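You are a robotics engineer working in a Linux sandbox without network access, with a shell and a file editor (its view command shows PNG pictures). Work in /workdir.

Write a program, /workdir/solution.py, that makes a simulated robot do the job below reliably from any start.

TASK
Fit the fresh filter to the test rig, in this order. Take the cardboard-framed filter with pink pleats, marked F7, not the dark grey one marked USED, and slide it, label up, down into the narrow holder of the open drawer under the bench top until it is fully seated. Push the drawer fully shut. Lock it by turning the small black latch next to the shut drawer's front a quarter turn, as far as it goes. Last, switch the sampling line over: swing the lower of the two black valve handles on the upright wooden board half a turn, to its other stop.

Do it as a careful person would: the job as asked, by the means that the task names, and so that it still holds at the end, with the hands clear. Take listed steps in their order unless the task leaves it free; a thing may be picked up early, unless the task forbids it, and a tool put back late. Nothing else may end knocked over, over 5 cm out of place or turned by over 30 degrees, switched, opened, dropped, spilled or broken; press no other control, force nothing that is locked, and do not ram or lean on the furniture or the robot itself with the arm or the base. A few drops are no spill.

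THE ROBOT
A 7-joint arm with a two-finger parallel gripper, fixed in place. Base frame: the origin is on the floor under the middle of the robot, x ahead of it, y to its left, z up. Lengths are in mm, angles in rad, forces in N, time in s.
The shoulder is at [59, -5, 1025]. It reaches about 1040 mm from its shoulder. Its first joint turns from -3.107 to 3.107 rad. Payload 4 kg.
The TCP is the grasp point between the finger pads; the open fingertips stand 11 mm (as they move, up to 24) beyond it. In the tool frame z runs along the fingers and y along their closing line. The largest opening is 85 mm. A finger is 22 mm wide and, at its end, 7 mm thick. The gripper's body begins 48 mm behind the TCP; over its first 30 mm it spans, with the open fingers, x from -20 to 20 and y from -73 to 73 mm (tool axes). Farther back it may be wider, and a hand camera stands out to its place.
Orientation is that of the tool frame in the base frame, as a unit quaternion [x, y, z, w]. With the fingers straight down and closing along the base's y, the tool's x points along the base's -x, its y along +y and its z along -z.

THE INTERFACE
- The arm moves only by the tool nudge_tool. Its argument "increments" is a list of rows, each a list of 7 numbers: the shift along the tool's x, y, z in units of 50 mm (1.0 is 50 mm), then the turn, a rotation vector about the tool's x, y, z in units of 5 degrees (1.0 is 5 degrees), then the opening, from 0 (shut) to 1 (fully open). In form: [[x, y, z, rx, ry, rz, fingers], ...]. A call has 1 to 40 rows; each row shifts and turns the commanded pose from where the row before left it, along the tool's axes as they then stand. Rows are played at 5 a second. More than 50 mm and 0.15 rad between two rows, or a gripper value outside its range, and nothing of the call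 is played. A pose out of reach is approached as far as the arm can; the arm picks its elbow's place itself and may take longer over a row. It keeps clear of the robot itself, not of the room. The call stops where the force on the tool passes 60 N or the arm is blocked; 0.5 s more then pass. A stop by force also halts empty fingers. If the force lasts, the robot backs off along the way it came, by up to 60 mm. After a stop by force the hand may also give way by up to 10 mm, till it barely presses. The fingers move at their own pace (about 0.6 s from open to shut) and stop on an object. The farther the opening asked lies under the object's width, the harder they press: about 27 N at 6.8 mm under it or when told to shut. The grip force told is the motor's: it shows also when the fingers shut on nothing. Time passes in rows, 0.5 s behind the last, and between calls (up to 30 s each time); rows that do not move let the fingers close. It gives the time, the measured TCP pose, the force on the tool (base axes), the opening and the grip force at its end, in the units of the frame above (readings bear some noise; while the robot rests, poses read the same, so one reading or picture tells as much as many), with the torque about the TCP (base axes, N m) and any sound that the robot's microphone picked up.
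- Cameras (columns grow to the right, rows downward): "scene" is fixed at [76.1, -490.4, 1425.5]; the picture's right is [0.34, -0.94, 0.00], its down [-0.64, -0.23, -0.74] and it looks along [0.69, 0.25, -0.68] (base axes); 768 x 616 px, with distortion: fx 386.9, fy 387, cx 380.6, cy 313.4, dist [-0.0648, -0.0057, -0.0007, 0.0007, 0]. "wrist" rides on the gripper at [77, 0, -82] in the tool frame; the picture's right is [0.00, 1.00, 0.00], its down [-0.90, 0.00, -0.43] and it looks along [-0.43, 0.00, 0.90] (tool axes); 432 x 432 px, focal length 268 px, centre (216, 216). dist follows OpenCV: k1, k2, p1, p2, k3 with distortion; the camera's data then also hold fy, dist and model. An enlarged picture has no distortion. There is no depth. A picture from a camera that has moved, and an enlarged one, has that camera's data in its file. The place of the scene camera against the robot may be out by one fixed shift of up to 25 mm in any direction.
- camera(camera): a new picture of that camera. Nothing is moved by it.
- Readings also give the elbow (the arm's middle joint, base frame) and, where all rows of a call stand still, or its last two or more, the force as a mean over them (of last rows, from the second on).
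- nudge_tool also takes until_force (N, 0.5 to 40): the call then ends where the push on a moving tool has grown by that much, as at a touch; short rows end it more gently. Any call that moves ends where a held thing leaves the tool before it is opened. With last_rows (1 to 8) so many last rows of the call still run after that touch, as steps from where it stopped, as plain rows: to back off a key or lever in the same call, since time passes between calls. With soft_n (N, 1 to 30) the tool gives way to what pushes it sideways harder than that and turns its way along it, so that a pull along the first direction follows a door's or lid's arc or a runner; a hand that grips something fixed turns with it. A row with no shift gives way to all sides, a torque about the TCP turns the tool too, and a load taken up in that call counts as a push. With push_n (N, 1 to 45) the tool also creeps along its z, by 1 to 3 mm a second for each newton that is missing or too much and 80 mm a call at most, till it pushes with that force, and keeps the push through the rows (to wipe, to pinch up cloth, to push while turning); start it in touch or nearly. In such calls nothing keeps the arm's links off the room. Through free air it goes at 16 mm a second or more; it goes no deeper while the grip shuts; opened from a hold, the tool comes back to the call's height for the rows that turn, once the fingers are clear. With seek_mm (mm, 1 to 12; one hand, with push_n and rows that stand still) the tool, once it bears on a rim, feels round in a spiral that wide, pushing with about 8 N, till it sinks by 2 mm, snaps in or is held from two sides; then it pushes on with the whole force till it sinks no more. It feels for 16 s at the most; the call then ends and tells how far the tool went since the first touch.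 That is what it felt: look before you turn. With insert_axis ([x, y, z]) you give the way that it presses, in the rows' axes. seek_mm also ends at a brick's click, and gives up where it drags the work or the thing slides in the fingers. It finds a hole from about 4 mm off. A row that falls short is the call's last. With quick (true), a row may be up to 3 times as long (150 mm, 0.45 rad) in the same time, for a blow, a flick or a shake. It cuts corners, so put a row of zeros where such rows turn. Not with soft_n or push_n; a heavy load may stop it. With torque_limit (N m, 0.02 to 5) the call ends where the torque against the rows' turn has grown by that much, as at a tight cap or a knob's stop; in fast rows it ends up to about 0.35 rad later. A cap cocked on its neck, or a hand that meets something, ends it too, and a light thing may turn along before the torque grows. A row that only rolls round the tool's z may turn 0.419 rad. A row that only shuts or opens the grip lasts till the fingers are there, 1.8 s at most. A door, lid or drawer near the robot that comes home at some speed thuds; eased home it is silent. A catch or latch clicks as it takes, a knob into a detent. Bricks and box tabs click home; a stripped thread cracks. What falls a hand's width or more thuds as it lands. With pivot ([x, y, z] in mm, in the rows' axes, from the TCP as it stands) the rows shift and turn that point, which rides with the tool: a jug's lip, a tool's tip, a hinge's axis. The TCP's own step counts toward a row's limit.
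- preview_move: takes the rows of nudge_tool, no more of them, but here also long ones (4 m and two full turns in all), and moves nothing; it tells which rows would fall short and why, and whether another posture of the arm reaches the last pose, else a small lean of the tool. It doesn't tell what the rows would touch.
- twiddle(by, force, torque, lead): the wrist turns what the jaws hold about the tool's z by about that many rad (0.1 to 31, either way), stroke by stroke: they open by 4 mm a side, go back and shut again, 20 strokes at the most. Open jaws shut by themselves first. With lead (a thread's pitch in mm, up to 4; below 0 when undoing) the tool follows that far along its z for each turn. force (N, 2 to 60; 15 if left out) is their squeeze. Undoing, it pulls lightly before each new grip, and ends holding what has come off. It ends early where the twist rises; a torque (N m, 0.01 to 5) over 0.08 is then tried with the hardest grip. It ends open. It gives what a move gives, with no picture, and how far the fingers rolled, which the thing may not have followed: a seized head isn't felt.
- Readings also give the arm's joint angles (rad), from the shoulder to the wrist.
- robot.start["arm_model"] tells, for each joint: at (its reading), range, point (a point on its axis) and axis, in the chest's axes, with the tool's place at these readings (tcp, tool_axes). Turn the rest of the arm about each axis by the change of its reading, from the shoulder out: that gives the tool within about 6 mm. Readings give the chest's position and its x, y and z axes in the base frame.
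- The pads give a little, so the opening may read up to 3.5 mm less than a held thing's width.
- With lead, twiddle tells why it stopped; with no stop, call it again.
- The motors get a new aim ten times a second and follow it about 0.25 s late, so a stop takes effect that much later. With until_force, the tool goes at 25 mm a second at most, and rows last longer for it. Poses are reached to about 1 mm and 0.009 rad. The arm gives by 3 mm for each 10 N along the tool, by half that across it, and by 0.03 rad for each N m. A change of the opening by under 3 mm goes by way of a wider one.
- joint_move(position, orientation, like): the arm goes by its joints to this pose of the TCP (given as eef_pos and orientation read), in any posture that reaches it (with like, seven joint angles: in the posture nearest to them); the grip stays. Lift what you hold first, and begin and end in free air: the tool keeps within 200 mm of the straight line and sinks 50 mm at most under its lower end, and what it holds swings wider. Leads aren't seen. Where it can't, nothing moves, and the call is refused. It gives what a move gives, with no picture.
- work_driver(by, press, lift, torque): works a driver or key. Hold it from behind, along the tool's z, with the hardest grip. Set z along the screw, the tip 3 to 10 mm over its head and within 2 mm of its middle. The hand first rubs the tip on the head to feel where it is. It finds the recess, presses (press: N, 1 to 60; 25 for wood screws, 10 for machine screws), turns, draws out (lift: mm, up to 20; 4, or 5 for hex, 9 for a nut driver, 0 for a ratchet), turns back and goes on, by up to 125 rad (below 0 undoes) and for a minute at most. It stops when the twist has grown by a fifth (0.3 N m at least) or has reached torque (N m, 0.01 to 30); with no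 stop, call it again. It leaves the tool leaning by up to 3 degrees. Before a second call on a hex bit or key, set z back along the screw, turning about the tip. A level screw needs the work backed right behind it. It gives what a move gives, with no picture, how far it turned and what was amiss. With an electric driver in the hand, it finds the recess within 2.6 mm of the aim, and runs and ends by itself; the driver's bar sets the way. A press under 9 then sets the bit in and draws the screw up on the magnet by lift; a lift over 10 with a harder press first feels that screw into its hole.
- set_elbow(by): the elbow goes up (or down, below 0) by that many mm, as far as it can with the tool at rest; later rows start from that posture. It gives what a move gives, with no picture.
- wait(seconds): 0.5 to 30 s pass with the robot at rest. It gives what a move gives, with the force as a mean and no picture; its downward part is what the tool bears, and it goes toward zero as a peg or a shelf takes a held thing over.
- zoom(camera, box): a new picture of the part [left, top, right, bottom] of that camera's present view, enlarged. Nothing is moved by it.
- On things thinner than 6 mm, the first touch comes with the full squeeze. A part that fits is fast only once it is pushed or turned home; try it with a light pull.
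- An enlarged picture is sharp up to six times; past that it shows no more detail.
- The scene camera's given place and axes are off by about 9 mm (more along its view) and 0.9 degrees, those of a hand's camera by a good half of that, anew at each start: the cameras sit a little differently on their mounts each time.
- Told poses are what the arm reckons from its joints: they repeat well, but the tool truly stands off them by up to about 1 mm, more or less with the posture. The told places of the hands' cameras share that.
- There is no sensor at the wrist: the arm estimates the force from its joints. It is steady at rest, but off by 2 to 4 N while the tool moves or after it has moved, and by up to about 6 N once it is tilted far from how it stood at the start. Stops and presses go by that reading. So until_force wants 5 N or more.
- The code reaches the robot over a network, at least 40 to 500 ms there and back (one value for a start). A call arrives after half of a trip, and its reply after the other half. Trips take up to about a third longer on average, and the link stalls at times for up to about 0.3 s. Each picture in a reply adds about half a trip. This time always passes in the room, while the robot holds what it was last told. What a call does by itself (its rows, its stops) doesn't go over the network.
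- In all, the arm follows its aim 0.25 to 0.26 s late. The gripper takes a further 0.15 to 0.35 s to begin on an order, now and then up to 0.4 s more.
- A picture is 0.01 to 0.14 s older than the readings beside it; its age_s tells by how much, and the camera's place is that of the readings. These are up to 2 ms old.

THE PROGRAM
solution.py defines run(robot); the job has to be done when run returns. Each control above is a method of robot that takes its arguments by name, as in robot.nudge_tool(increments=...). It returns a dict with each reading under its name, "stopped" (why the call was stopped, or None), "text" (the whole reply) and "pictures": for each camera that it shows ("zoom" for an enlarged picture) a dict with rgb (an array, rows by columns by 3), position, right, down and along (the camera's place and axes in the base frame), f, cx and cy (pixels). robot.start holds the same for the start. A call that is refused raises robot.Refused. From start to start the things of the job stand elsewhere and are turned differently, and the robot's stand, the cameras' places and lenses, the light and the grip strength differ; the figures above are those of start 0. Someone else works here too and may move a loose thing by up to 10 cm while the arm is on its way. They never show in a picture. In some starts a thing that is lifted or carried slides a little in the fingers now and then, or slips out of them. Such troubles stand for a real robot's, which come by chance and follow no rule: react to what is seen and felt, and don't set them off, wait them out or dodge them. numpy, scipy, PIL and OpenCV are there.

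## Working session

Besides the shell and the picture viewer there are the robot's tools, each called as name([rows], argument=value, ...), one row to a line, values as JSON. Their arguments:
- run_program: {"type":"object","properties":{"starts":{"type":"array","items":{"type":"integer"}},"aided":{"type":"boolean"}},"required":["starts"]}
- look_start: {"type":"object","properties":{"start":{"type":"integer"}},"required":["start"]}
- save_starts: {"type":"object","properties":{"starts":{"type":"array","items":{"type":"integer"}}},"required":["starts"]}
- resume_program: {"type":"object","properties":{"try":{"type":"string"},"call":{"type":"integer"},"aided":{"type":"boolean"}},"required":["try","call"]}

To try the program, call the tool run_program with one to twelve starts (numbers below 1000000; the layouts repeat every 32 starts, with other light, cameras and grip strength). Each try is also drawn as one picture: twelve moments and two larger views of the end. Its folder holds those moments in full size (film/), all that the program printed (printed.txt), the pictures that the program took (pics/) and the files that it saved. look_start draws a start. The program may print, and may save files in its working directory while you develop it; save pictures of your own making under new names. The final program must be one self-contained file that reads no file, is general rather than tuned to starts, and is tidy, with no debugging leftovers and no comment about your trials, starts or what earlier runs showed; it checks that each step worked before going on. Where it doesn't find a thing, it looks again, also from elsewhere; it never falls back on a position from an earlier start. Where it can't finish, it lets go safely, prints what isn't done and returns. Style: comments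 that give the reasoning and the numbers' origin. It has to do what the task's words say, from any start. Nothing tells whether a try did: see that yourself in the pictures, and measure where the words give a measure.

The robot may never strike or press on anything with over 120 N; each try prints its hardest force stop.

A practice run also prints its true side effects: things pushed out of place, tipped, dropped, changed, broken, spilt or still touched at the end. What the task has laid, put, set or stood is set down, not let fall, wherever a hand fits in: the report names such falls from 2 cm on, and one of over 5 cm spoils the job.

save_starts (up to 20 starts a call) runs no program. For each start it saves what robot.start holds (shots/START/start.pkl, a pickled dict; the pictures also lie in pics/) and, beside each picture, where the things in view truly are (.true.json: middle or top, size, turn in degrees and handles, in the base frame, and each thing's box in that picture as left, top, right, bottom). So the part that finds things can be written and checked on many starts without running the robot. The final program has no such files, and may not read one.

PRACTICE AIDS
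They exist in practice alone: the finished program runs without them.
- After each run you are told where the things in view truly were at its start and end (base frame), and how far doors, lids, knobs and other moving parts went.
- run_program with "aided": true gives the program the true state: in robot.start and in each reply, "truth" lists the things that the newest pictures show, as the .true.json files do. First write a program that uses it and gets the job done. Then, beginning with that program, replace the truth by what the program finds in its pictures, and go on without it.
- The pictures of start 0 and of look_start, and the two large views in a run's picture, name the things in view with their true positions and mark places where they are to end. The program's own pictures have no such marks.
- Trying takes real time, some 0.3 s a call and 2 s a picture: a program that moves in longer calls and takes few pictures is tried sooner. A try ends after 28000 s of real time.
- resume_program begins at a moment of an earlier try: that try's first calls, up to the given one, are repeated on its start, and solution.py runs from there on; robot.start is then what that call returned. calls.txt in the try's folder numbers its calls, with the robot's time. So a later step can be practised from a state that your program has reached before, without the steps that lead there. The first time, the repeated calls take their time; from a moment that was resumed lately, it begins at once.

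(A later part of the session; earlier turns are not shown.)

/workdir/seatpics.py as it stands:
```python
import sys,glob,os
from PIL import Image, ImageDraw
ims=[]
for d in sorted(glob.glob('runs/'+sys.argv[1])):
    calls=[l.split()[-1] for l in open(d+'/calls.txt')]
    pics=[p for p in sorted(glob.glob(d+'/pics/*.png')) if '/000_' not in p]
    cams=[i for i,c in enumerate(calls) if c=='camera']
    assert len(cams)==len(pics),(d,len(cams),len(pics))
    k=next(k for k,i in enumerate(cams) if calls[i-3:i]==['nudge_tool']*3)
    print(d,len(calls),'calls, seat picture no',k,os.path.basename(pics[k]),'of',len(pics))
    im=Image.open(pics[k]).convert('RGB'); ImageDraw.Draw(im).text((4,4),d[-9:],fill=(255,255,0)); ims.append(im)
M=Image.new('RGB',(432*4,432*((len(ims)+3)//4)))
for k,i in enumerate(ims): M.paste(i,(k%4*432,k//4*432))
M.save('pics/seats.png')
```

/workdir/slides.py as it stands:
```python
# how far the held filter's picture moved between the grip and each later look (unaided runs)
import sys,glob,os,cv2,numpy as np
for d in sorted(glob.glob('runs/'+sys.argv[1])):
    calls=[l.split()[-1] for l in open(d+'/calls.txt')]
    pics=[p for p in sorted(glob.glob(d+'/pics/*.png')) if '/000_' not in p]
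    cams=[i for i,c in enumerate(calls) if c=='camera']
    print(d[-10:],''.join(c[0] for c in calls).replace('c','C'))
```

run_program(starts=[656353,271042,780996,379141,836999,727178,885580,779021,686895,558992])

```text
start 656353: the program ran to its end; ended at 175 s after 69 calls; force stops 0; side effects: none; picture: runs/018_start656353/film.png
truly, at the start (base frame, mm): fine filter middle [666.0, 318.0, 950.0], turned -66.0 degrees; holder in the filter drawer top [541.0, 188.0, 695.0], turned -45.0 degrees; filter drawer middle [470.0, 119.0, 717.0], slid to 390.0 (shut 0.0, open 390.0); drawer latch middle [663.0, 216.0, 755.0], turned to 90.0 degrees (shut 0.0, open 90.0); lower sample valve middle [594.0, 541.0, 972.0], turned to -90.0 degrees (shut -90.0, open 90.0); clogged filter middle [764.0, 254.0, 950.0], turned -45.0 degrees
truly, at the end (base frame, mm): filter drawer middle [746.0, 395.0, 717.0], slid to -0.0 (shut 0.0, open 390.0); lower sample valve middle [581.0, 555.0, 972.0], turned to 90.0 degrees (shut -90.0, open 90.0); upper pressure valve middle [582.0, 553.0, 1089.0], turned to 90.0 degrees (shut -90.0, open 90.0); valve board middle [618.0, 582.0, 1018.0], turned -46.0 degrees; board earth clip middle [563.0, 647.0, 946.0], turned -46.0 degrees; upstream sample tube middle [520.0, 752.0, 1074.0]; downstream earth lead middle [761.0, 537.0, 995.0]; downstream pressure tube middle [814.0, 417.0, 1098.0]; diluter tube middle [706.0, 666.0, 1004.0]; upstream pressure tube middle [441.0, 789.0, 1090.0]; upstream clamp knob middle [493.0, 791.0, 1006.0], turned to 0.0 degrees (shut 0.0, open 180.0); board earth lead middle [530.0, 747.0, 913.0]; downstream sample tube middle [847.0, 381.0, 1042.0]; clogged filter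 middle [764.0, 254.0, 950.0], turned -45.0 degrees; valve earth lead middle [640.0, 805.0, 1000.0]; upstream probe carriage middle [464.0, 836.0, 993.0], slid to -0.0 (shut -20.0, open 40.0)
truly, parts that move: filter drawer slides from 0 (shut) to 390 (open) mm: 390 at the start, -0 to 390 on the way, -0 at the end; drawer latch turns from 0 (shut) to 90 (open) degrees: 90 at the start, -0 to 90 on the way, -0 at the end; lower sample valve turns from -90 (shut) to 90 (open) degrees: -90 at the start, -90 to 90 on the way, 90 at the end; upper pressure valve turns from -90 (shut) to 90 (open) degrees: 90 at the start, 90 to 90 on the way, 90 at the end; downstream clamp knob turns from 0 (shut) to 180 (open) degrees: 0 at the start, 0 to 0 on the way, 0 at the end; downstream probe carriage slides from -20 (shut) to 40 (open) mm: -0 at the start, -0 to -0 on the way, -0 at the end; upstream clamp knob turns from 0 (shut) to 180 (open) degrees: 0 at the start, 0 to 0 on the way, 0 at the end; upstream probe carriage slides from -20 (shut) to 40 (open) mm: -0 at the start, -0 to -0 on the way, -0 at the end
The filter is seated, the drawer shut and locked, and the valve switched.

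start 271042: the program ran to its end; ended at 187 s after 71 calls; force stops 0; side effects: none; picture: runs/018_start271042/film.png
truly, at the start (base frame, mm): fine filter middle [810.0, 61.0, 950.0], turned 47.0 degrees; holder in the filter drawer top [612.0, -95.0, 695.0], turned -45.0 degrees; filter drawer middle [541.0, -164.0, 717.0], slid to 390.0 (shut 0.0, open 390.0); drawer latch middle [733.0, -67.0, 755.0], turned to 90.0 degrees (shut 0.0, open 90.0); lower sample valve middle [665.0, 258.0, 972.0], turned to -90.0 degrees (shut -90.0, open 90.0); upper pressure valve middle [653.0, 270.0, 1089.0], turned to 90.0 degrees (shut -90.0, open 90.0); upstream pressure tube middle [510.0, 505.0, 1090.0]; board earth clip middle [631.0, 364.0, 946.0], turned -45.0 degrees; upstream sample tube middle [589.0, 469.0, 1074.0]; valve board middle [688.0, 301.0, 1018.0], turned -45.0 degrees; board earth lead middle [599.0, 464.0, 913.0]; upstream probe carriage middle [535.0, 553.0, 993.0], slid to -0.0 (shut -20.0, open 40.0); upstream probe stand middle [517.0, 598.0, 1025.0], turned -45.0 degrees; upstream earth clip middle [488.0, 611.0, 997.0], turned -45.0 degrees
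truly, at the end (base frame, mm): lower sample valve middle [650.0, 272.0, 972.0], turned to 90.0 degrees (shut -90.0, open 90.0); upper pressure valve middle [652.0, 270.0, 1089.0], turned to 90.0 degrees (shut -90.0, open 90.0); valve board middle [687.0, 300.0, 1018.0], turned -45.0 degrees; upstream sample tube middle [589.0, 469.0, 1074.0]; downstream earth lead middle [831.0, 254.0, 995.0]; downstream pressure tube middle [885.0, 136.0, 1098.0]; upstream pressure tube middle [510.0, 506.0, 1090.0]; upstream clamp knob middle [564.0, 508.0, 1006.0], turned to 0.0 degrees (shut 0.0, open 180.0); downstream sample tube middle [917.0, 99.0, 1041.0]; board earth lead middle [599.0, 464.0, 913.0]; valve earth lead middle [709.0, 523.0, 1000.0]; upstream probe carriage middle [535.0, 553.0, 993.0], slid to -0.0 (shut -20.0, open 40.0); downstream earth clip middle [968.0, 144.0, 995.0], turned -45.0 degrees; upstream probe stand middle [517.0, 598.0, 1025.0], turned -45.0 degrees; port cap middle [933.0, 391.0, 990.0], turned -45.0 degrees
truly, parts that move: filter drawer slides from 0 (shut) to 390 (open) mm: 390 at the start, -0 to 390 on the way, -0 at the end; drawer latch turns from 0 (shut) to 90 (open) degrees: 90 at the start, -0 to 90 on the way, -0 at the end; lower sample valve turns from -90 (shut) to 90 (open) degrees: -90 at the start, -90 to 90 on the way, 90 at the end; upper pressure valve turns from -90 (shut) to 90 (open) degrees: 90 at the start, 90 to 90 on the way, 90 at the end; upstream probe carriage slides from -20 (shut) to 40 (open) mm: -0 at the start, -0 to -0 on the way, -0 at the end; downstream clamp knob turns from 0 (shut) to 180 (open) degrees: 0 at the start, 0 to 0 on the way, 0 at the end; downstream probe carriage slides from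 -20 (shut) to 40 (open) mm: -0 at the start, -0 to -0 on the way, -0 at the end; upstream clamp knob turns from 0 (shut) to 180 (open) degrees: 0 at the start, 0 to 0 on the way, 0 at the end
The filter is seated, the drawer shut and locked, and the valve switched.

start 780996: the program ran to its end; ended at 181 s after 69 calls; force stops 0; side effects: none; picture: runs/018_start780996/film.png
truly, at the start (base frame, mm): fine filter middle [460.0, 638.0, 950.0], turned 95.0 degrees; holder in the filter drawer top [500.0, 365.0, 695.0], turned 0.0 degrees; filter drawer middle [499.0, 267.0, 717.0], slid to 390.0 (shut 0.0, open 390.0); drawer latch middle [566.0, 471.0, 755.0], turned to 90.0 degrees (shut 0.0, open 90.0); lower sample valve middle [288.0, 653.0, 972.0], turned to -90.0 degrees (shut -90.0, open 90.0)
truly, at the end (base frame, mm): filter drawer middle [499.0, 657.0, 717.0], slid to -0.0 (shut 0.0, open 390.0); lower sample valve middle [271.0, 651.0, 972.0], turned to 90.0 degrees (shut -90.0, open 90.0); upper pressure valve middle [273.0, 651.0, 1089.0], turned to 90.0 degrees (shut -90.0, open 90.0); valve board middle [277.0, 697.0, 1018.0], turned -1.0 degrees; upstream sample tube middle [87.0, 748.0, 1073.0]; downstream earth lead middle [409.0, 767.0, 995.0]; downstream pressure tube middle [532.0, 720.0, 1098.0]; upstream pressure tube middle [6.0, 718.0, 1090.0]; upstream clamp knob middle [40.0, 758.0, 1006.0], turned to 0.0 degrees (shut 0.0, open 180.0); board earth lead middle [98.0, 753.0, 916.0]; downstream sample tube middle [581.0, 717.0, 1042.0]; valve earth lead middle [135.0, 870.0, 1000.0]; upstream probe carriage middle [-13.0, 769.0, 993.0], slid to -0.0 (shut -20.0, open 40.0); downstream earth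 clip middle [583.0, 786.0, 995.0], turned 0.0 degrees; upstream probe stand middle [-57.0, 788.0, 1025.0], turned 0.0 degrees
truly, parts that move: filter drawer slides from 0 (shut) to 390 (open) mm: 390 at the start, -0 to 390 on the way, -0 at the end; drawer latch turns from 0 (shut) to 90 (open) degrees: 90 at the start, -0 to 90 on the way, -0 at the end; lower sample valve turns from -90 (shut) to 90 (open) degrees: -90 at the start, -90 to 90 on the way, 90 at the end; upper pressure valve turns from -90 (shut) to 90 (open) degrees: 90 at the start, 90 to 90 on the way, 90 at the end; downstream clamp knob turns from 0 (shut) to 180 (open) degrees: 0 at the start, 0 to 0 on the way, 0 at the end; downstream probe carriage slides from -20 (shut) to 40 (open) mm: -0 at the start, -0 to -0 on the way, -0 at the end; purge key slides from 0 (shut) to 2 (open) mm: -0 at the start, -0 to -0 on the way, -0 at the end; upstream clamp knob turns from 0 (shut) to 180 (open) degrees: 0 at the start, 0 to 0 on the way, 0 at the end
The filter is seated, the drawer shut and locked, and the valve switched.

start 379141: the program ran to its end; ended at 184 s after 65 calls; force stops 0; side effects: none; picture: runs/018_start379141/film.png
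truly, at the start (base frame, mm): fine filter middle [625.0, 279.0, 950.0], turned 66.0 degrees; holder in the filter drawer top [682.0, -25.0, 695.0], turned -45.0 degrees; filter drawer middle [612.0, -93.0, 717.0], slid to 390.0 (shut 0.0, open 390.0); drawer latch middle [804.0, 4.0, 755.0], turned to 90.0 degrees (shut 0.0, open 90.0); lower sample valve middle [736.0, 329.0, 972.0], turned to -90.0 degrees (shut -90.0, open 90.0)
truly, at the end (base frame, mm): filter drawer middle [888.0, 183.0, 717.0], slid to -0.0 (shut 0.0, open 390.0); drawer latch middle [801.0, 7.0, 750.0], turned to -0.0 degrees (shut 0.0, open 90.0); lower sample valve middle [721.0, 343.0, 972.0], turned to 90.0 degrees (shut -90.0, open 90.0); upper pressure valve middle [723.0, 341.0, 1089.0], turned to 90.0 degrees (shut -90.0, open 90.0); valve board middle [758.0, 371.0, 1018.0], turned -46.0 degrees; clogged filter middle [814.0, 134.0, 950.0], turned -45.0 degrees; board earth clip middle [703.0, 436.0, 946.0], turned -46.0 degrees; upstream sample tube middle [661.0, 540.0, 1074.0]; downstream earth lead middle [902.0, 325.0, 995.0]; downstream pressure tube middle [956.0, 207.0, 1098.0]; diluter tube middle [847.0, 455.0, 1004.0]; upstream pressure tube middle [581.0, 577.0, 1090.0]; upstream clamp knob middle [635.0, 579.0, 1006.0], turned to 0.0 degrees (shut 0.0, open 180.0); board earth lead middle [671.0, 535.0, 912.0]; downstream sample tube middle [988.0, 169.0, 1041.0]; upstream probe carriage middle [606.0, 624.0, 993.0], slid to -0.0 (shut -20.0, open 40.0)
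truly, parts that move: filter drawer slides from 0 (shut) to 390 (open) mm: 390 at the start, -0 to 390 on the way, -0 at the end; drawer latch turns from 0 (shut) to 90 (open) degrees: 90 at the start, -0 to 90 on the way, -0 at the end; lower sample valve turns from -90 (shut) to 90 (open) degrees: -90 at the start, -90 to 90 on the way, 90 at the end; upper pressure valve turns from -90 (shut) to 90 (open) degrees: 90 at the start, 90 to 90 on the way, 90 at the end; upstream clamp knob turns from 0 (shut) to 180 (open) degrees: 0 at the start, 0 to 0 on the way, 0 at the end; upstream probe carriage slides from -20 (shut) to 40 (open) mm: -0 at the start, -0 to -0 on the way, -0 at the end; downstream probe carriage slides from -20 (shut) to 40 (open) mm: -0 at the start, -0 to -0 on the way, -0 at the end; downstream clamp knob turns from 0 (shut) to 180 (open) degrees: 0 at the start, 0 to 0 on the way, 0 at the end
The filter is seated, the drawer shut and locked, and the valve switched.

start 836999: the program ran to its end; ended at 174 s after 69 calls; force stops 0; side effects: none; picture: runs/018_start836999/film.png
truly, at the start (base frame, mm): fine filter middle [490.0, -495.0, 950.0], turned -159.0 degrees; holder in the filter drawer top [315.0, -550.0, 695.0], turned -90.0 degrees; filter drawer middle [217.0, -549.0, 717.0], slid to 390.0 (shut 0.0, open 390.0); drawer latch middle [421.0, -616.0, 755.0], turned to 90.0 degrees (shut 0.0, open 90.0); lower sample valve middle [603.0, -338.0, 972.0], turned to -90.0 degrees (shut -90.0, open 90.0); upper pressure valve middle [602.0, -321.0, 1089.0], turned to 90.0 degrees (shut -90.0, open 90.0)
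truly, at the end (base frame, mm): filter drawer middle [607.0, -549.0, 717.0], slid to -0.0 (shut 0.0, open 390.0); drawer latch middle [421.0, -611.0, 750.0], turned to 0.0 degrees (shut 0.0, open 90.0); lower sample valve middle [602.0, -321.0, 972.0], turned to 90.0 degrees (shut -90.0, open 90.0); upper pressure valve middle [602.0, -323.0, 1089.0], turned to 90.0 degrees (shut -90.0, open 90.0); valve board middle [648.0, -327.0, 1018.0], turned -91.0 degrees; upstream sample tube middle [698.0, -137.0, 1073.0]; downstream earth lead middle [718.0, -459.0, 995.0]; downstream pressure tube middle [671.0, -582.0, 1098.0]; diluter tube middle [770.0, -329.0, 1003.0]; upstream pressure tube middle [669.0, -56.0, 1090.0]; board earth lead middle [704.0, -148.0, 915.0]; upstream clamp knob middle [708.0, -90.0, 1006.0], turned to -0.0 degrees (shut 0.0, open 180.0); downstream sample tube middle [668.0, -631.0, 1042.0]; upstream probe carriage middle [720.0, -37.0, 993.0], slid to -0.0 (shut -20.0, open 40.0); valve earth lead middle [821.0, -184.0, 1000.0]; downstream earth clip middle [736.0, -633.0, 995.0], turned -90.0 degrees
truly, parts that move: filter drawer slides from 0 (shut) to 390 (open) mm: 390 at the start, -0 to 390 on the way, -0 at the end; drawer latch turns from 0 (shut) to 90 (open) degrees: 90 at the start, -0 to 90 on the way, 0 at the end; lower sample valve turns from -90 (shut) to 90 (open) degrees: -90 at the start, -90 to 90 on the way, 90 at the end; upper pressure valve turns from -90 (shut) to 90 (open) degrees: 90 at the start, 90 to 90 on the way, 90 at the end; downstream clamp knob turns from 0 (shut) to 180 (open) degrees: 0 at the start, 0 to 0 on the way, 0 at the end; downstream probe carriage slides from -20 (shut) to 40 (open)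 mm: -0 at the start, -0 to -0 on the way, -0 at the end; upstream clamp knob turns from 0 (shut) to 180 (open) degrees: 0 at the start, 0 to 0 on the way, -0 at the end; clear key slides from 0 (shut) to 2 (open) mm: -0 at the start, -0 to -0 on the way, -0 at the end
The filter is seated, the drawer shut and locked, and the valve switched.

start 727178: the program ran to its end; ended at 187 s after 73 calls; force stops 0; side effects: none; picture: runs/018_start727178/film.png
truly, at the start (base frame, mm): fine filter middle [258.0, -753.0, 950.0], turned 72.0 degrees; holder in the filter drawer top [258.0, -470.0, 695.0], turned -135.0 degrees; filter drawer middle [190.0, -400.0, 717.0], slid to 390.0 (shut 0.0, open 390.0); drawer latch middle [287.0, -592.0, 755.0], turned to 90.0 degrees (shut 0.0, open 90.0); lower sample valve middle [612.0, -523.0, 972.0], turned to -90.0 degrees (shut -90.0, open 90.0); upper pressure valve middle [623.0, -511.0, 1089.0], turned to 90.0 degrees (shut -90.0, open 90.0); valve board middle [654.0, -546.0, 1018.0], turned -135.0 degrees
truly, at the end (base frame, mm): filter drawer middle [466.0, -675.0, 717.0], slid to -0.0 (shut 0.0, open 390.0); drawer latch middle [290.0, -589.0, 750.0], turned to 0.0 degrees (shut 0.0, open 90.0); lower sample valve middle [624.0, -507.0, 972.0], turned to 90.0 degrees (shut -90.0, open 90.0); upper pressure valve middle [622.0, -509.0, 1089.0], turned to 90.0 degrees (shut -90.0, open 90.0); valve board middle [652.0, -544.0, 1018.0], turned -136.0 degrees; board earth clip middle [716.0, -488.0, 946.0], turned -136.0 degrees; upstream sample tube middle [822.0, -447.0, 1074.0]; downstream earth lead middle [606.0, -688.0, 996.0]; downstream pressure tube middle [488.0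, -742.0, 1098.0]; diluter tube middle [737.0, -632.0, 1003.0]; upstream pressure tube middle [859.0, -368.0, 1090.0]; upstream clamp knob middle [862.0, -423.0, 1006.0], turned to 0.0 degrees (shut 0.0, open 180.0); board earth lead middle [817.0, -458.0, 914.0]; downstream sample tube middle [451.0, -775.0, 1041.0]; valve earth lead middle [875.0, -567.0, 1000.0]; upstream probe carriage middle [907.0, -393.0, 993.0], slid to -0.0 (shut -20.0, open 40.0)
truly, parts that move: filter drawer slides from 0 (shut) to 390 (open) mm: 390 at the start, -0 to 390 on the way, -0 at the end; drawer latch turns from 0 (shut) to 90 (open) degrees: 90 at the start, -0 to 90 on the way, 0 at the end; lower sample valve turns from -90 (shut) to 90 (open) degrees: -90 at the start, -90 to 90 on the way, 90 at the end; upper pressure valve turns from -90 (shut) to 90 (open) degrees: 90 at the start, 90 to 90 on the way, 90 at the end; downstream clamp knob turns from 0 (shut) to 180 (open) degrees: 0 at the start, 0 to 0 on the way, 0 at the end; downstream probe carriage slides from -20 (shut) to 40 (open) mm: -0 at the start, -0 to -0 on the way, -0 at the end; manometer hold key slides from 0 (shut) to 2 (open) mm: -0 at the start, -0 to -0 on the way, -0 at the end; upstream clamp knob turns from 0 (shut) to 180 (open) degrees: 0 at the start, 0 to 0 on the way, 0 at the end
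The filter is seated, the drawer shut and locked, and the valve switched.

start 885580: the program ran to its end; ended at 183 s after 66 calls; force stops 0; side effects: none; picture: runs/018_start885580/film.png
truly, at the start (base frame, mm): fine filter middle [283.0, 708.0, 950.0], turned 105.0 degrees; holder in the filter drawer top [400.0, 465.0, 695.0], turned 0.0 degrees; filter drawer middle [399.0, 367.0, 717.0], slid to 390.0 (shut 0.0, open 390.0); drawer latch middle [466.0, 571.0, 755.0], turned to 90.0 degrees (shut 0.0, open 90.0); lower sample valve middle [188.0, 753.0, 972.0], turned to -90.0 degrees (shut -90.0, open 90.0); upper pressure valve middle [171.0, 752.0, 1089.0], turned to 90.0 degrees (shut -90.0, open 90.0)
truly, at the end (base frame, mm): filter drawer middle [399.0, 757.0, 717.0], slid to -0.0 (shut 0.0, open 390.0); drawer latch middle [461.0, 571.0, 750.0], turned to -0.0 degrees (shut 0.0, open 90.0); lower sample valve middle [169.0, 752.0, 972.0], turned to 90.0 degrees (shut -90.0, open 90.0); upper pressure valve middle [172.0, 752.0, 1089.0], turned to 90.0 degrees (shut -90.0, open 90.0); valve board middle [175.0, 798.0, 1018.0], turned 0.0 degrees; upstream sample tube middle [-14.0, 848.0, 1074.0]; downstream earth lead middle [308.0, 868.0, 995.0]; clogged filter middle [444.0, 670.0, 950.0], turned 0.0 degrees; downstream pressure tube middle [430.0, 823.0, 1099.0]; upstream pressure tube middle [-96.0, 817.0, 1090.0]; upstream clamp knob middle [-60.0, 858.0, 1006.0], turned to 0.0 degrees (shut 0.0, open 180.0); board earth lead middle [-4.0, 852.0, 914.0]; downstream sample tube middle [480.0, 819.0, 1041.0]; valve earth lead middle [32.0, 971.0, 1000.0]; upstream probe carriage middle [-113.0, 870.0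, 993.0], slid to -0.0 (shut -20.0, open 40.0); downstream earth clip middle [483.0, 886.0, 995.0], turned 0.0 degrees
truly, parts that move: filter drawer slides from 0 (shut) to 390 (open) mm: 390 at the start, -0 to 390 on the way, -0 at the end; drawer latch turns from 0 (shut) to 90 (open) degrees: 90 at the start, -0 to 90 on the way, -0 at the end; lower sample valve turns from -90 (shut) to 90 (open) degrees: -90 at the start, -90 to 90 on the way, 90 at the end; upper pressure valve turns from -90 (shut) to 90 (open) degrees: 90 at the start, 90 to 90 on the way, 90 at the end; downstream probe carriage slides from -20 (shut) to 40 (open) mm: -0 at the start, -0 to -0 on the way, -0 at the end; upstream clamp knob turns from 0 (shut) to 180 (open) degrees: 0 at the start, 0 to 0 on the way, 0 at the end; downstream clamp knob turns from 0 (shut) to 180 (open) degrees: 0 at the start, 0 to 0 on the way, 0 at the end; upstream probe carriage slides from -20 (shut) to 40 (open) mm: -0 at the start, -0 to -0 on the way, -0 at the end
The filter is seated, the drawer shut and locked, and the valve switched.

start 779021: the program ran to its end; ended at 187 s after 67 calls; force stops 0; side effects: none; picture: runs/018_start779021/film.png
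truly, at the start (base frame, mm): fine filter middle [539.0, 453.0, 950.0], turned -179.0 degrees; holder in the filter drawer top [541.0, 188.0, 695.0], turned -45.0 degrees; filter drawer middle [470.0, 119.0, 717.0], slid to 390.0 (shut 0.0, open 390.0); drawer latch middle [663.0, 216.0, 755.0], turned to 90.0 degrees (shut 0.0, open 90.0); lower sample valve middle [594.0, 541.0, 972.0], turned to -90.0 degrees (shut -90.0, open 90.0)
truly, at the end (base frame, mm): filter drawer middle [746.0, 395.0, 717.0], slid to -0.0 (shut 0.0, open 390.0); drawer latch middle [659.0, 220.0, 750.0], turned to -0.0 degrees (shut 0.0, open 90.0); lower sample valve middle [582.0, 553.0, 972.0], turned to 90.0 degrees (shut -90.0, open 90.0); upper pressure valve middle [584.0, 551.0, 1089.0], turned to 90.0 degrees (shut -90.0, open 90.0); valve board middle [619.0, 581.0, 1018.0], turned -46.0 degrees; board earth clip middle [564.0, 645.0, 946.0], turned -46.0 degrees; clogged filter middle [691.0, 327.0, 950.0], turned -45.0 degrees; upstream sample tube middle [520.0, 751.0, 1073.0]; downstream earth lead middle [762.0, 538.0, 994.0]; downstream pressure tube middle [816.0, 417.0, 1099.0]; diluter tube middle [707.0, 666.0, 1004.0]; upstream pressure tube middle [442.0, 787.0, 1090.0]; board earth lead middle [531.0, 747.0, 915.0]; downstream sample tube middle [848.0, 380.0, 1042.0]; valve earth lead middle [640.0, 804.0, 1000.0]; upstream probe carriage middle [464.0, 836.0, 993.0], slid to -0.0 (shut -20.0, open 40.0)
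truly, parts that move: filter drawer slides from 0 (shut) to 390 (open) mm: 390 at the start, -0 to 390 on the way, -0 at the end; drawer latch turns from 0 (shut) to 90 (open) degrees: 90 at the start, -0 to 90 on the way, -0 at the end; lower sample valve turns from -90 (shut) to 90 (open) degrees: -90 at the start, -90 to 90 on the way, 90 at the end; upper pressure valve turns from -90 (shut) to 90 (open) degrees: 90 at the start, 90 to 90 on the way, 90 at the end; downstream probe carriage slides from -20 (shut) to 40 (open) mm: -0 at the start, -0 to -0 on the way, -0 at the end; downstream clamp knob turns from 0 (shut) to 180 (open) degrees: 0 at the start, 0 to 0 on the way, 0 at the end; upstream clamp knob turns from 0 (shut) to 180 (open) degrees: 0 at the start, 0 to 0 on the way, 0 at the end; clear key slides from 0 (shut) to 2 (open) mm: -0 at the start, -0 to -0 on the way, -0 at the end
The filter is seated, the drawer shut and locked, and the valve switched.

start 686895: the program ran to its end; ended at 168 s after 63 calls; force stops 0; side effects: none; picture: runs/018_start686895/film.png
truly, at the start (base frame, mm): fine filter middle [666.0, 301.0, 950.0], turned -113.0 degrees; holder in the filter drawer top [541.0, 187.0, 695.0], turned -45.0 degrees; filter drawer middle [470.0, 119.0, 717.0], slid to 390.0 (shut 0.0, open 390.0); drawer latch middle [663.0, 216.0, 755.0], turned to 90.0 degrees (shut 0.0, open 90.0); lower sample valve middle [594.0, 541.0, 972.0], turned to -90.0 degrees (shut -90.0, open 90.0)
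truly, at the end (base frame, mm): filter drawer middle [746.0, 395.0, 717.0], slid to -0.0 (shut 0.0, open 390.0); drawer latch middle [659.0, 219.0, 750.0], turned to -0.0 degrees (shut 0.0, open 90.0); lower sample valve middle [582.0, 554.0, 972.0], turned to 90.0 degrees (shut -90.0, open 90.0); upper pressure valve middle [583.0, 552.0, 1089.0], turned to 90.0 degrees (shut -90.0, open 90.0); valve board middle [619.0, 582.0, 1018.0], turned -46.0 degrees; upstream sample tube middle [520.0, 751.0, 1074.0]; downstream earth lead middle [762.0, 537.0, 995.0]; downstream pressure tube middle [815.0, 417.0, 1099.0]; diluter tube middle [707.0, 666.0, 1004.0]; upstream pressure tube middle [442.0, 788.0, 1090.0]; board earth lead middle [531.0, 747.0, 914.0]; downstream sample tube middle [848.0, 380.0, 1042.0]; clogged filter middle [769.0, 250.0, 950.0], turned -45.0 degrees; upstream probe carriage middle [464.0, 836.0, 993.0], slid to -0.0 (shut -20.0, open 40.0); downstream earth clip middle [897.0, 426.0, 995.0], turned -45.0 degrees; front blue clip middle [742.0, 777.0, 1031.0], turned -45.0 degrees
truly, parts that move: filter drawer slides from 0 (shut) to 390 (open) mm: 390 at the start, -0 to 390 on the way, -0 at the end; drawer latch turns from 0 (shut) to 90 (open) degrees: 90 at the start, -0 to 90 on the way, -0 at the end; lower sample valve turns from -90 (shut) to 90 (open) degrees: -90 at the start, -90 to 90 on the way, 90 at the end; upper pressure valve turns from -90 (shut) to 90 (open) degrees: 90 at the start, 90 to 90 on the way, 90 at the end; downstream probe carriage slides from -20 (shut) to 40 (open) mm: -0 at the start, -0 to -0 on the way, -0 at the end; downstream clamp knob turns from 0 (shut) to 180 (open) degrees: 0 at the start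, 0 to 0 on the way, 0 at the end; upstream clamp knob turns from 0 (shut) to 180 (open) degrees: 0 at the start, 0 to 0 on the way, -0 at the end; upstream probe carriage slides from -20 (shut) to 40 (open) mm: -0 at the start, -0 to -0 on the way, -0 at the end
The filter is seated, the drawer shut and locked, and the valve switched.

start 558992: the program ran to its end; ended at 203 s after 75 calls; force stops 0; side effects: none; picture: runs/018_start558992/film.png
truly, at the start (base frame, mm): fine filter middle [757.0, 273.0, 950.0], turned 83.0 degrees; holder in the filter drawer top [612.0, 117.0, 695.0], turned -45.0 degrees; filter drawer middle [541.0, 48.0, 717.0], slid to 390.0 (shut 0.0, open 390.0); drawer latch middle [733.0, 145.0, 755.0], turned to 90.0 degrees (shut 0.0, open 90.0); lower sample valve middle [665.0, 471.0, 972.0], turned to -90.0 degrees (shut -90.0, open 90.0); upper pressure valve middle [653.0, 482.0, 1089.0], turned to 90.0 degrees (shut -90.0, open 90.0)
truly, at the end (base frame, mm): filter drawer middle [817.0, 324.0, 717.0], slid to -0.0 (shut 0.0, open 390.0); drawer latch middle [730.0, 149.0, 750.0], turned to -0.0 degrees (shut 0.0, open 90.0); lower sample valve middle [651.0, 486.0, 972.0], turned to 90.0 degrees (shut -90.0, open 90.0); upper pressure valve middle [653.0, 484.0, 1089.0], turned to 90.0 degrees (shut -90.0, open 90.0); valve board middle [689.0, 514.0, 1018.0], turned -46.0 degrees; upstream sample tube middle [590.0, 682.0, 1074.0]; downstream earth lead middle [832.0, 467.0, 995.0]; downstream pressure tube middle [885.0, 348.0, 1098.0]; diluter tube middle [777.0, 596.0, 1004.0]; upstream pressure tube middle [511.0, 719.0, 1090.0]; board earth lead middle [600.0, 677.0, 911.0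]; downstream sample tube middle [917.0, 311.0, 1041.0]; clogged filter middle [852.0, 167.0, 950.0], turned -45.0 degrees; upstream probe carriage middle [535.0, 766.0, 993.0], slid to -0.0 (shut -20.0, open 40.0); valve earth lead middle [710.0, 736.0, 1000.0]; downstream earth clip middle [968.0, 356.0, 995.0], turned -45.0 degrees
truly, parts that move: filter drawer slides from 0 (shut) to 390 (open) mm: 390 at the start, -0 to 390 on the way, -0 at the end; drawer latch turns from 0 (shut) to 90 (open) degrees: 90 at the start, -0 to 90 on the way, -0 at the end; lower sample valve turns from -90 (shut) to 90 (open) degrees: -90 at the start, -90 to 90 on the way, 90 at the end; upper pressure valve turns from -90 (shut) to 90 (open) degrees: 90 at the start, 90 to 90 on the way, 90 at the end; downstream clamp knob turns from 0 (shut) to 180 (open) degrees: 0 at the start, 0 to 0 on the way, 0 at the end; downstream probe carriage slides from -20 (shut) to 40 (open) mm: -0 at the start, -0 to -0 on the way, -0 at the end; upstream clamp knob turns from 0 (shut) to 180 (open) degrees: 0 at the start, 0 to 0 on the way, 0 at the end; upstream probe carriage slides from -20 (shut) to 40 (open) mm: -0 at the start, -0 to -0 on the way, -0 at the end
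The filter is seated, the drawer shut and locked, and the valve switched.
```

```bash
cd /workdir; python3 slides.py '018_*'; python3 seatpics.py '018_*' >/dev/null
```

```text
tart271042 jjCjCjCjCnjjjCnCnnCnCnCnCnCnnnCnjjjnnnnCnjnnnnnnnnCnjjCnjjjjjnnnnnnnnCj
tart379141 jCjCjCnjCnCnnCnCnCnCnCnnnCnjjnnnnCnjjnnnnnnnnCnjjjCnjjjnnnnnnnnCj
tart558992 jCjCjCjCnjjjjjjCnCnnCnCnCnCnCnnnCnjjjjnnnnCnjnnnnnnnnCnjjjjCnjjjjnnnnnnnnCj
tart656353 jCjCjCnjjjjjjCnCnnCnCnCnCnCnnnCnjjjjnnnnCnjnnnnnnnnCnjjCnjjnnnnnnnnCj
tart686895 jCjCjCnjCnCnnCnCnCnCnCnnnCnjjjnnnnCnjnnnnnnnnCnjjCnjjnnnnnnnnCj
tart727178 jCjjCjjCjCnjCnCnnCnCnCnCnCnnnCnjjjjnnnnCnjnnnnnnnnCnjjjjjCnjjjjnnnnnnnnCj
tart779021 jCjCjCnjjjjCnCnnCnCnCnCnCnnnCnjjjjnnnnCnjnnnnnnnnCnjjCnjjnnnnnnnnCj
tart780996 jCjCjCjCnjjjjjCnCnnCnCnCnCnCnnnCnjjnnnnCnjnnnnnnnnCnjjCnjjjnnnnnnnnCj
tart836999 jCjjCjjCjCnjjjCnCnnCnCnCnCnCnnnCnjjnnnnCnjjnnnnnnnnCnjCnjjjnnnnnnnnCj
tart885580 jjCjCjCnjjCnCnnCnCnCnCnCnnnCnjjjnnnnCnjnnnnnnnnCnjjCnjjjnnnnnnnnCj
```

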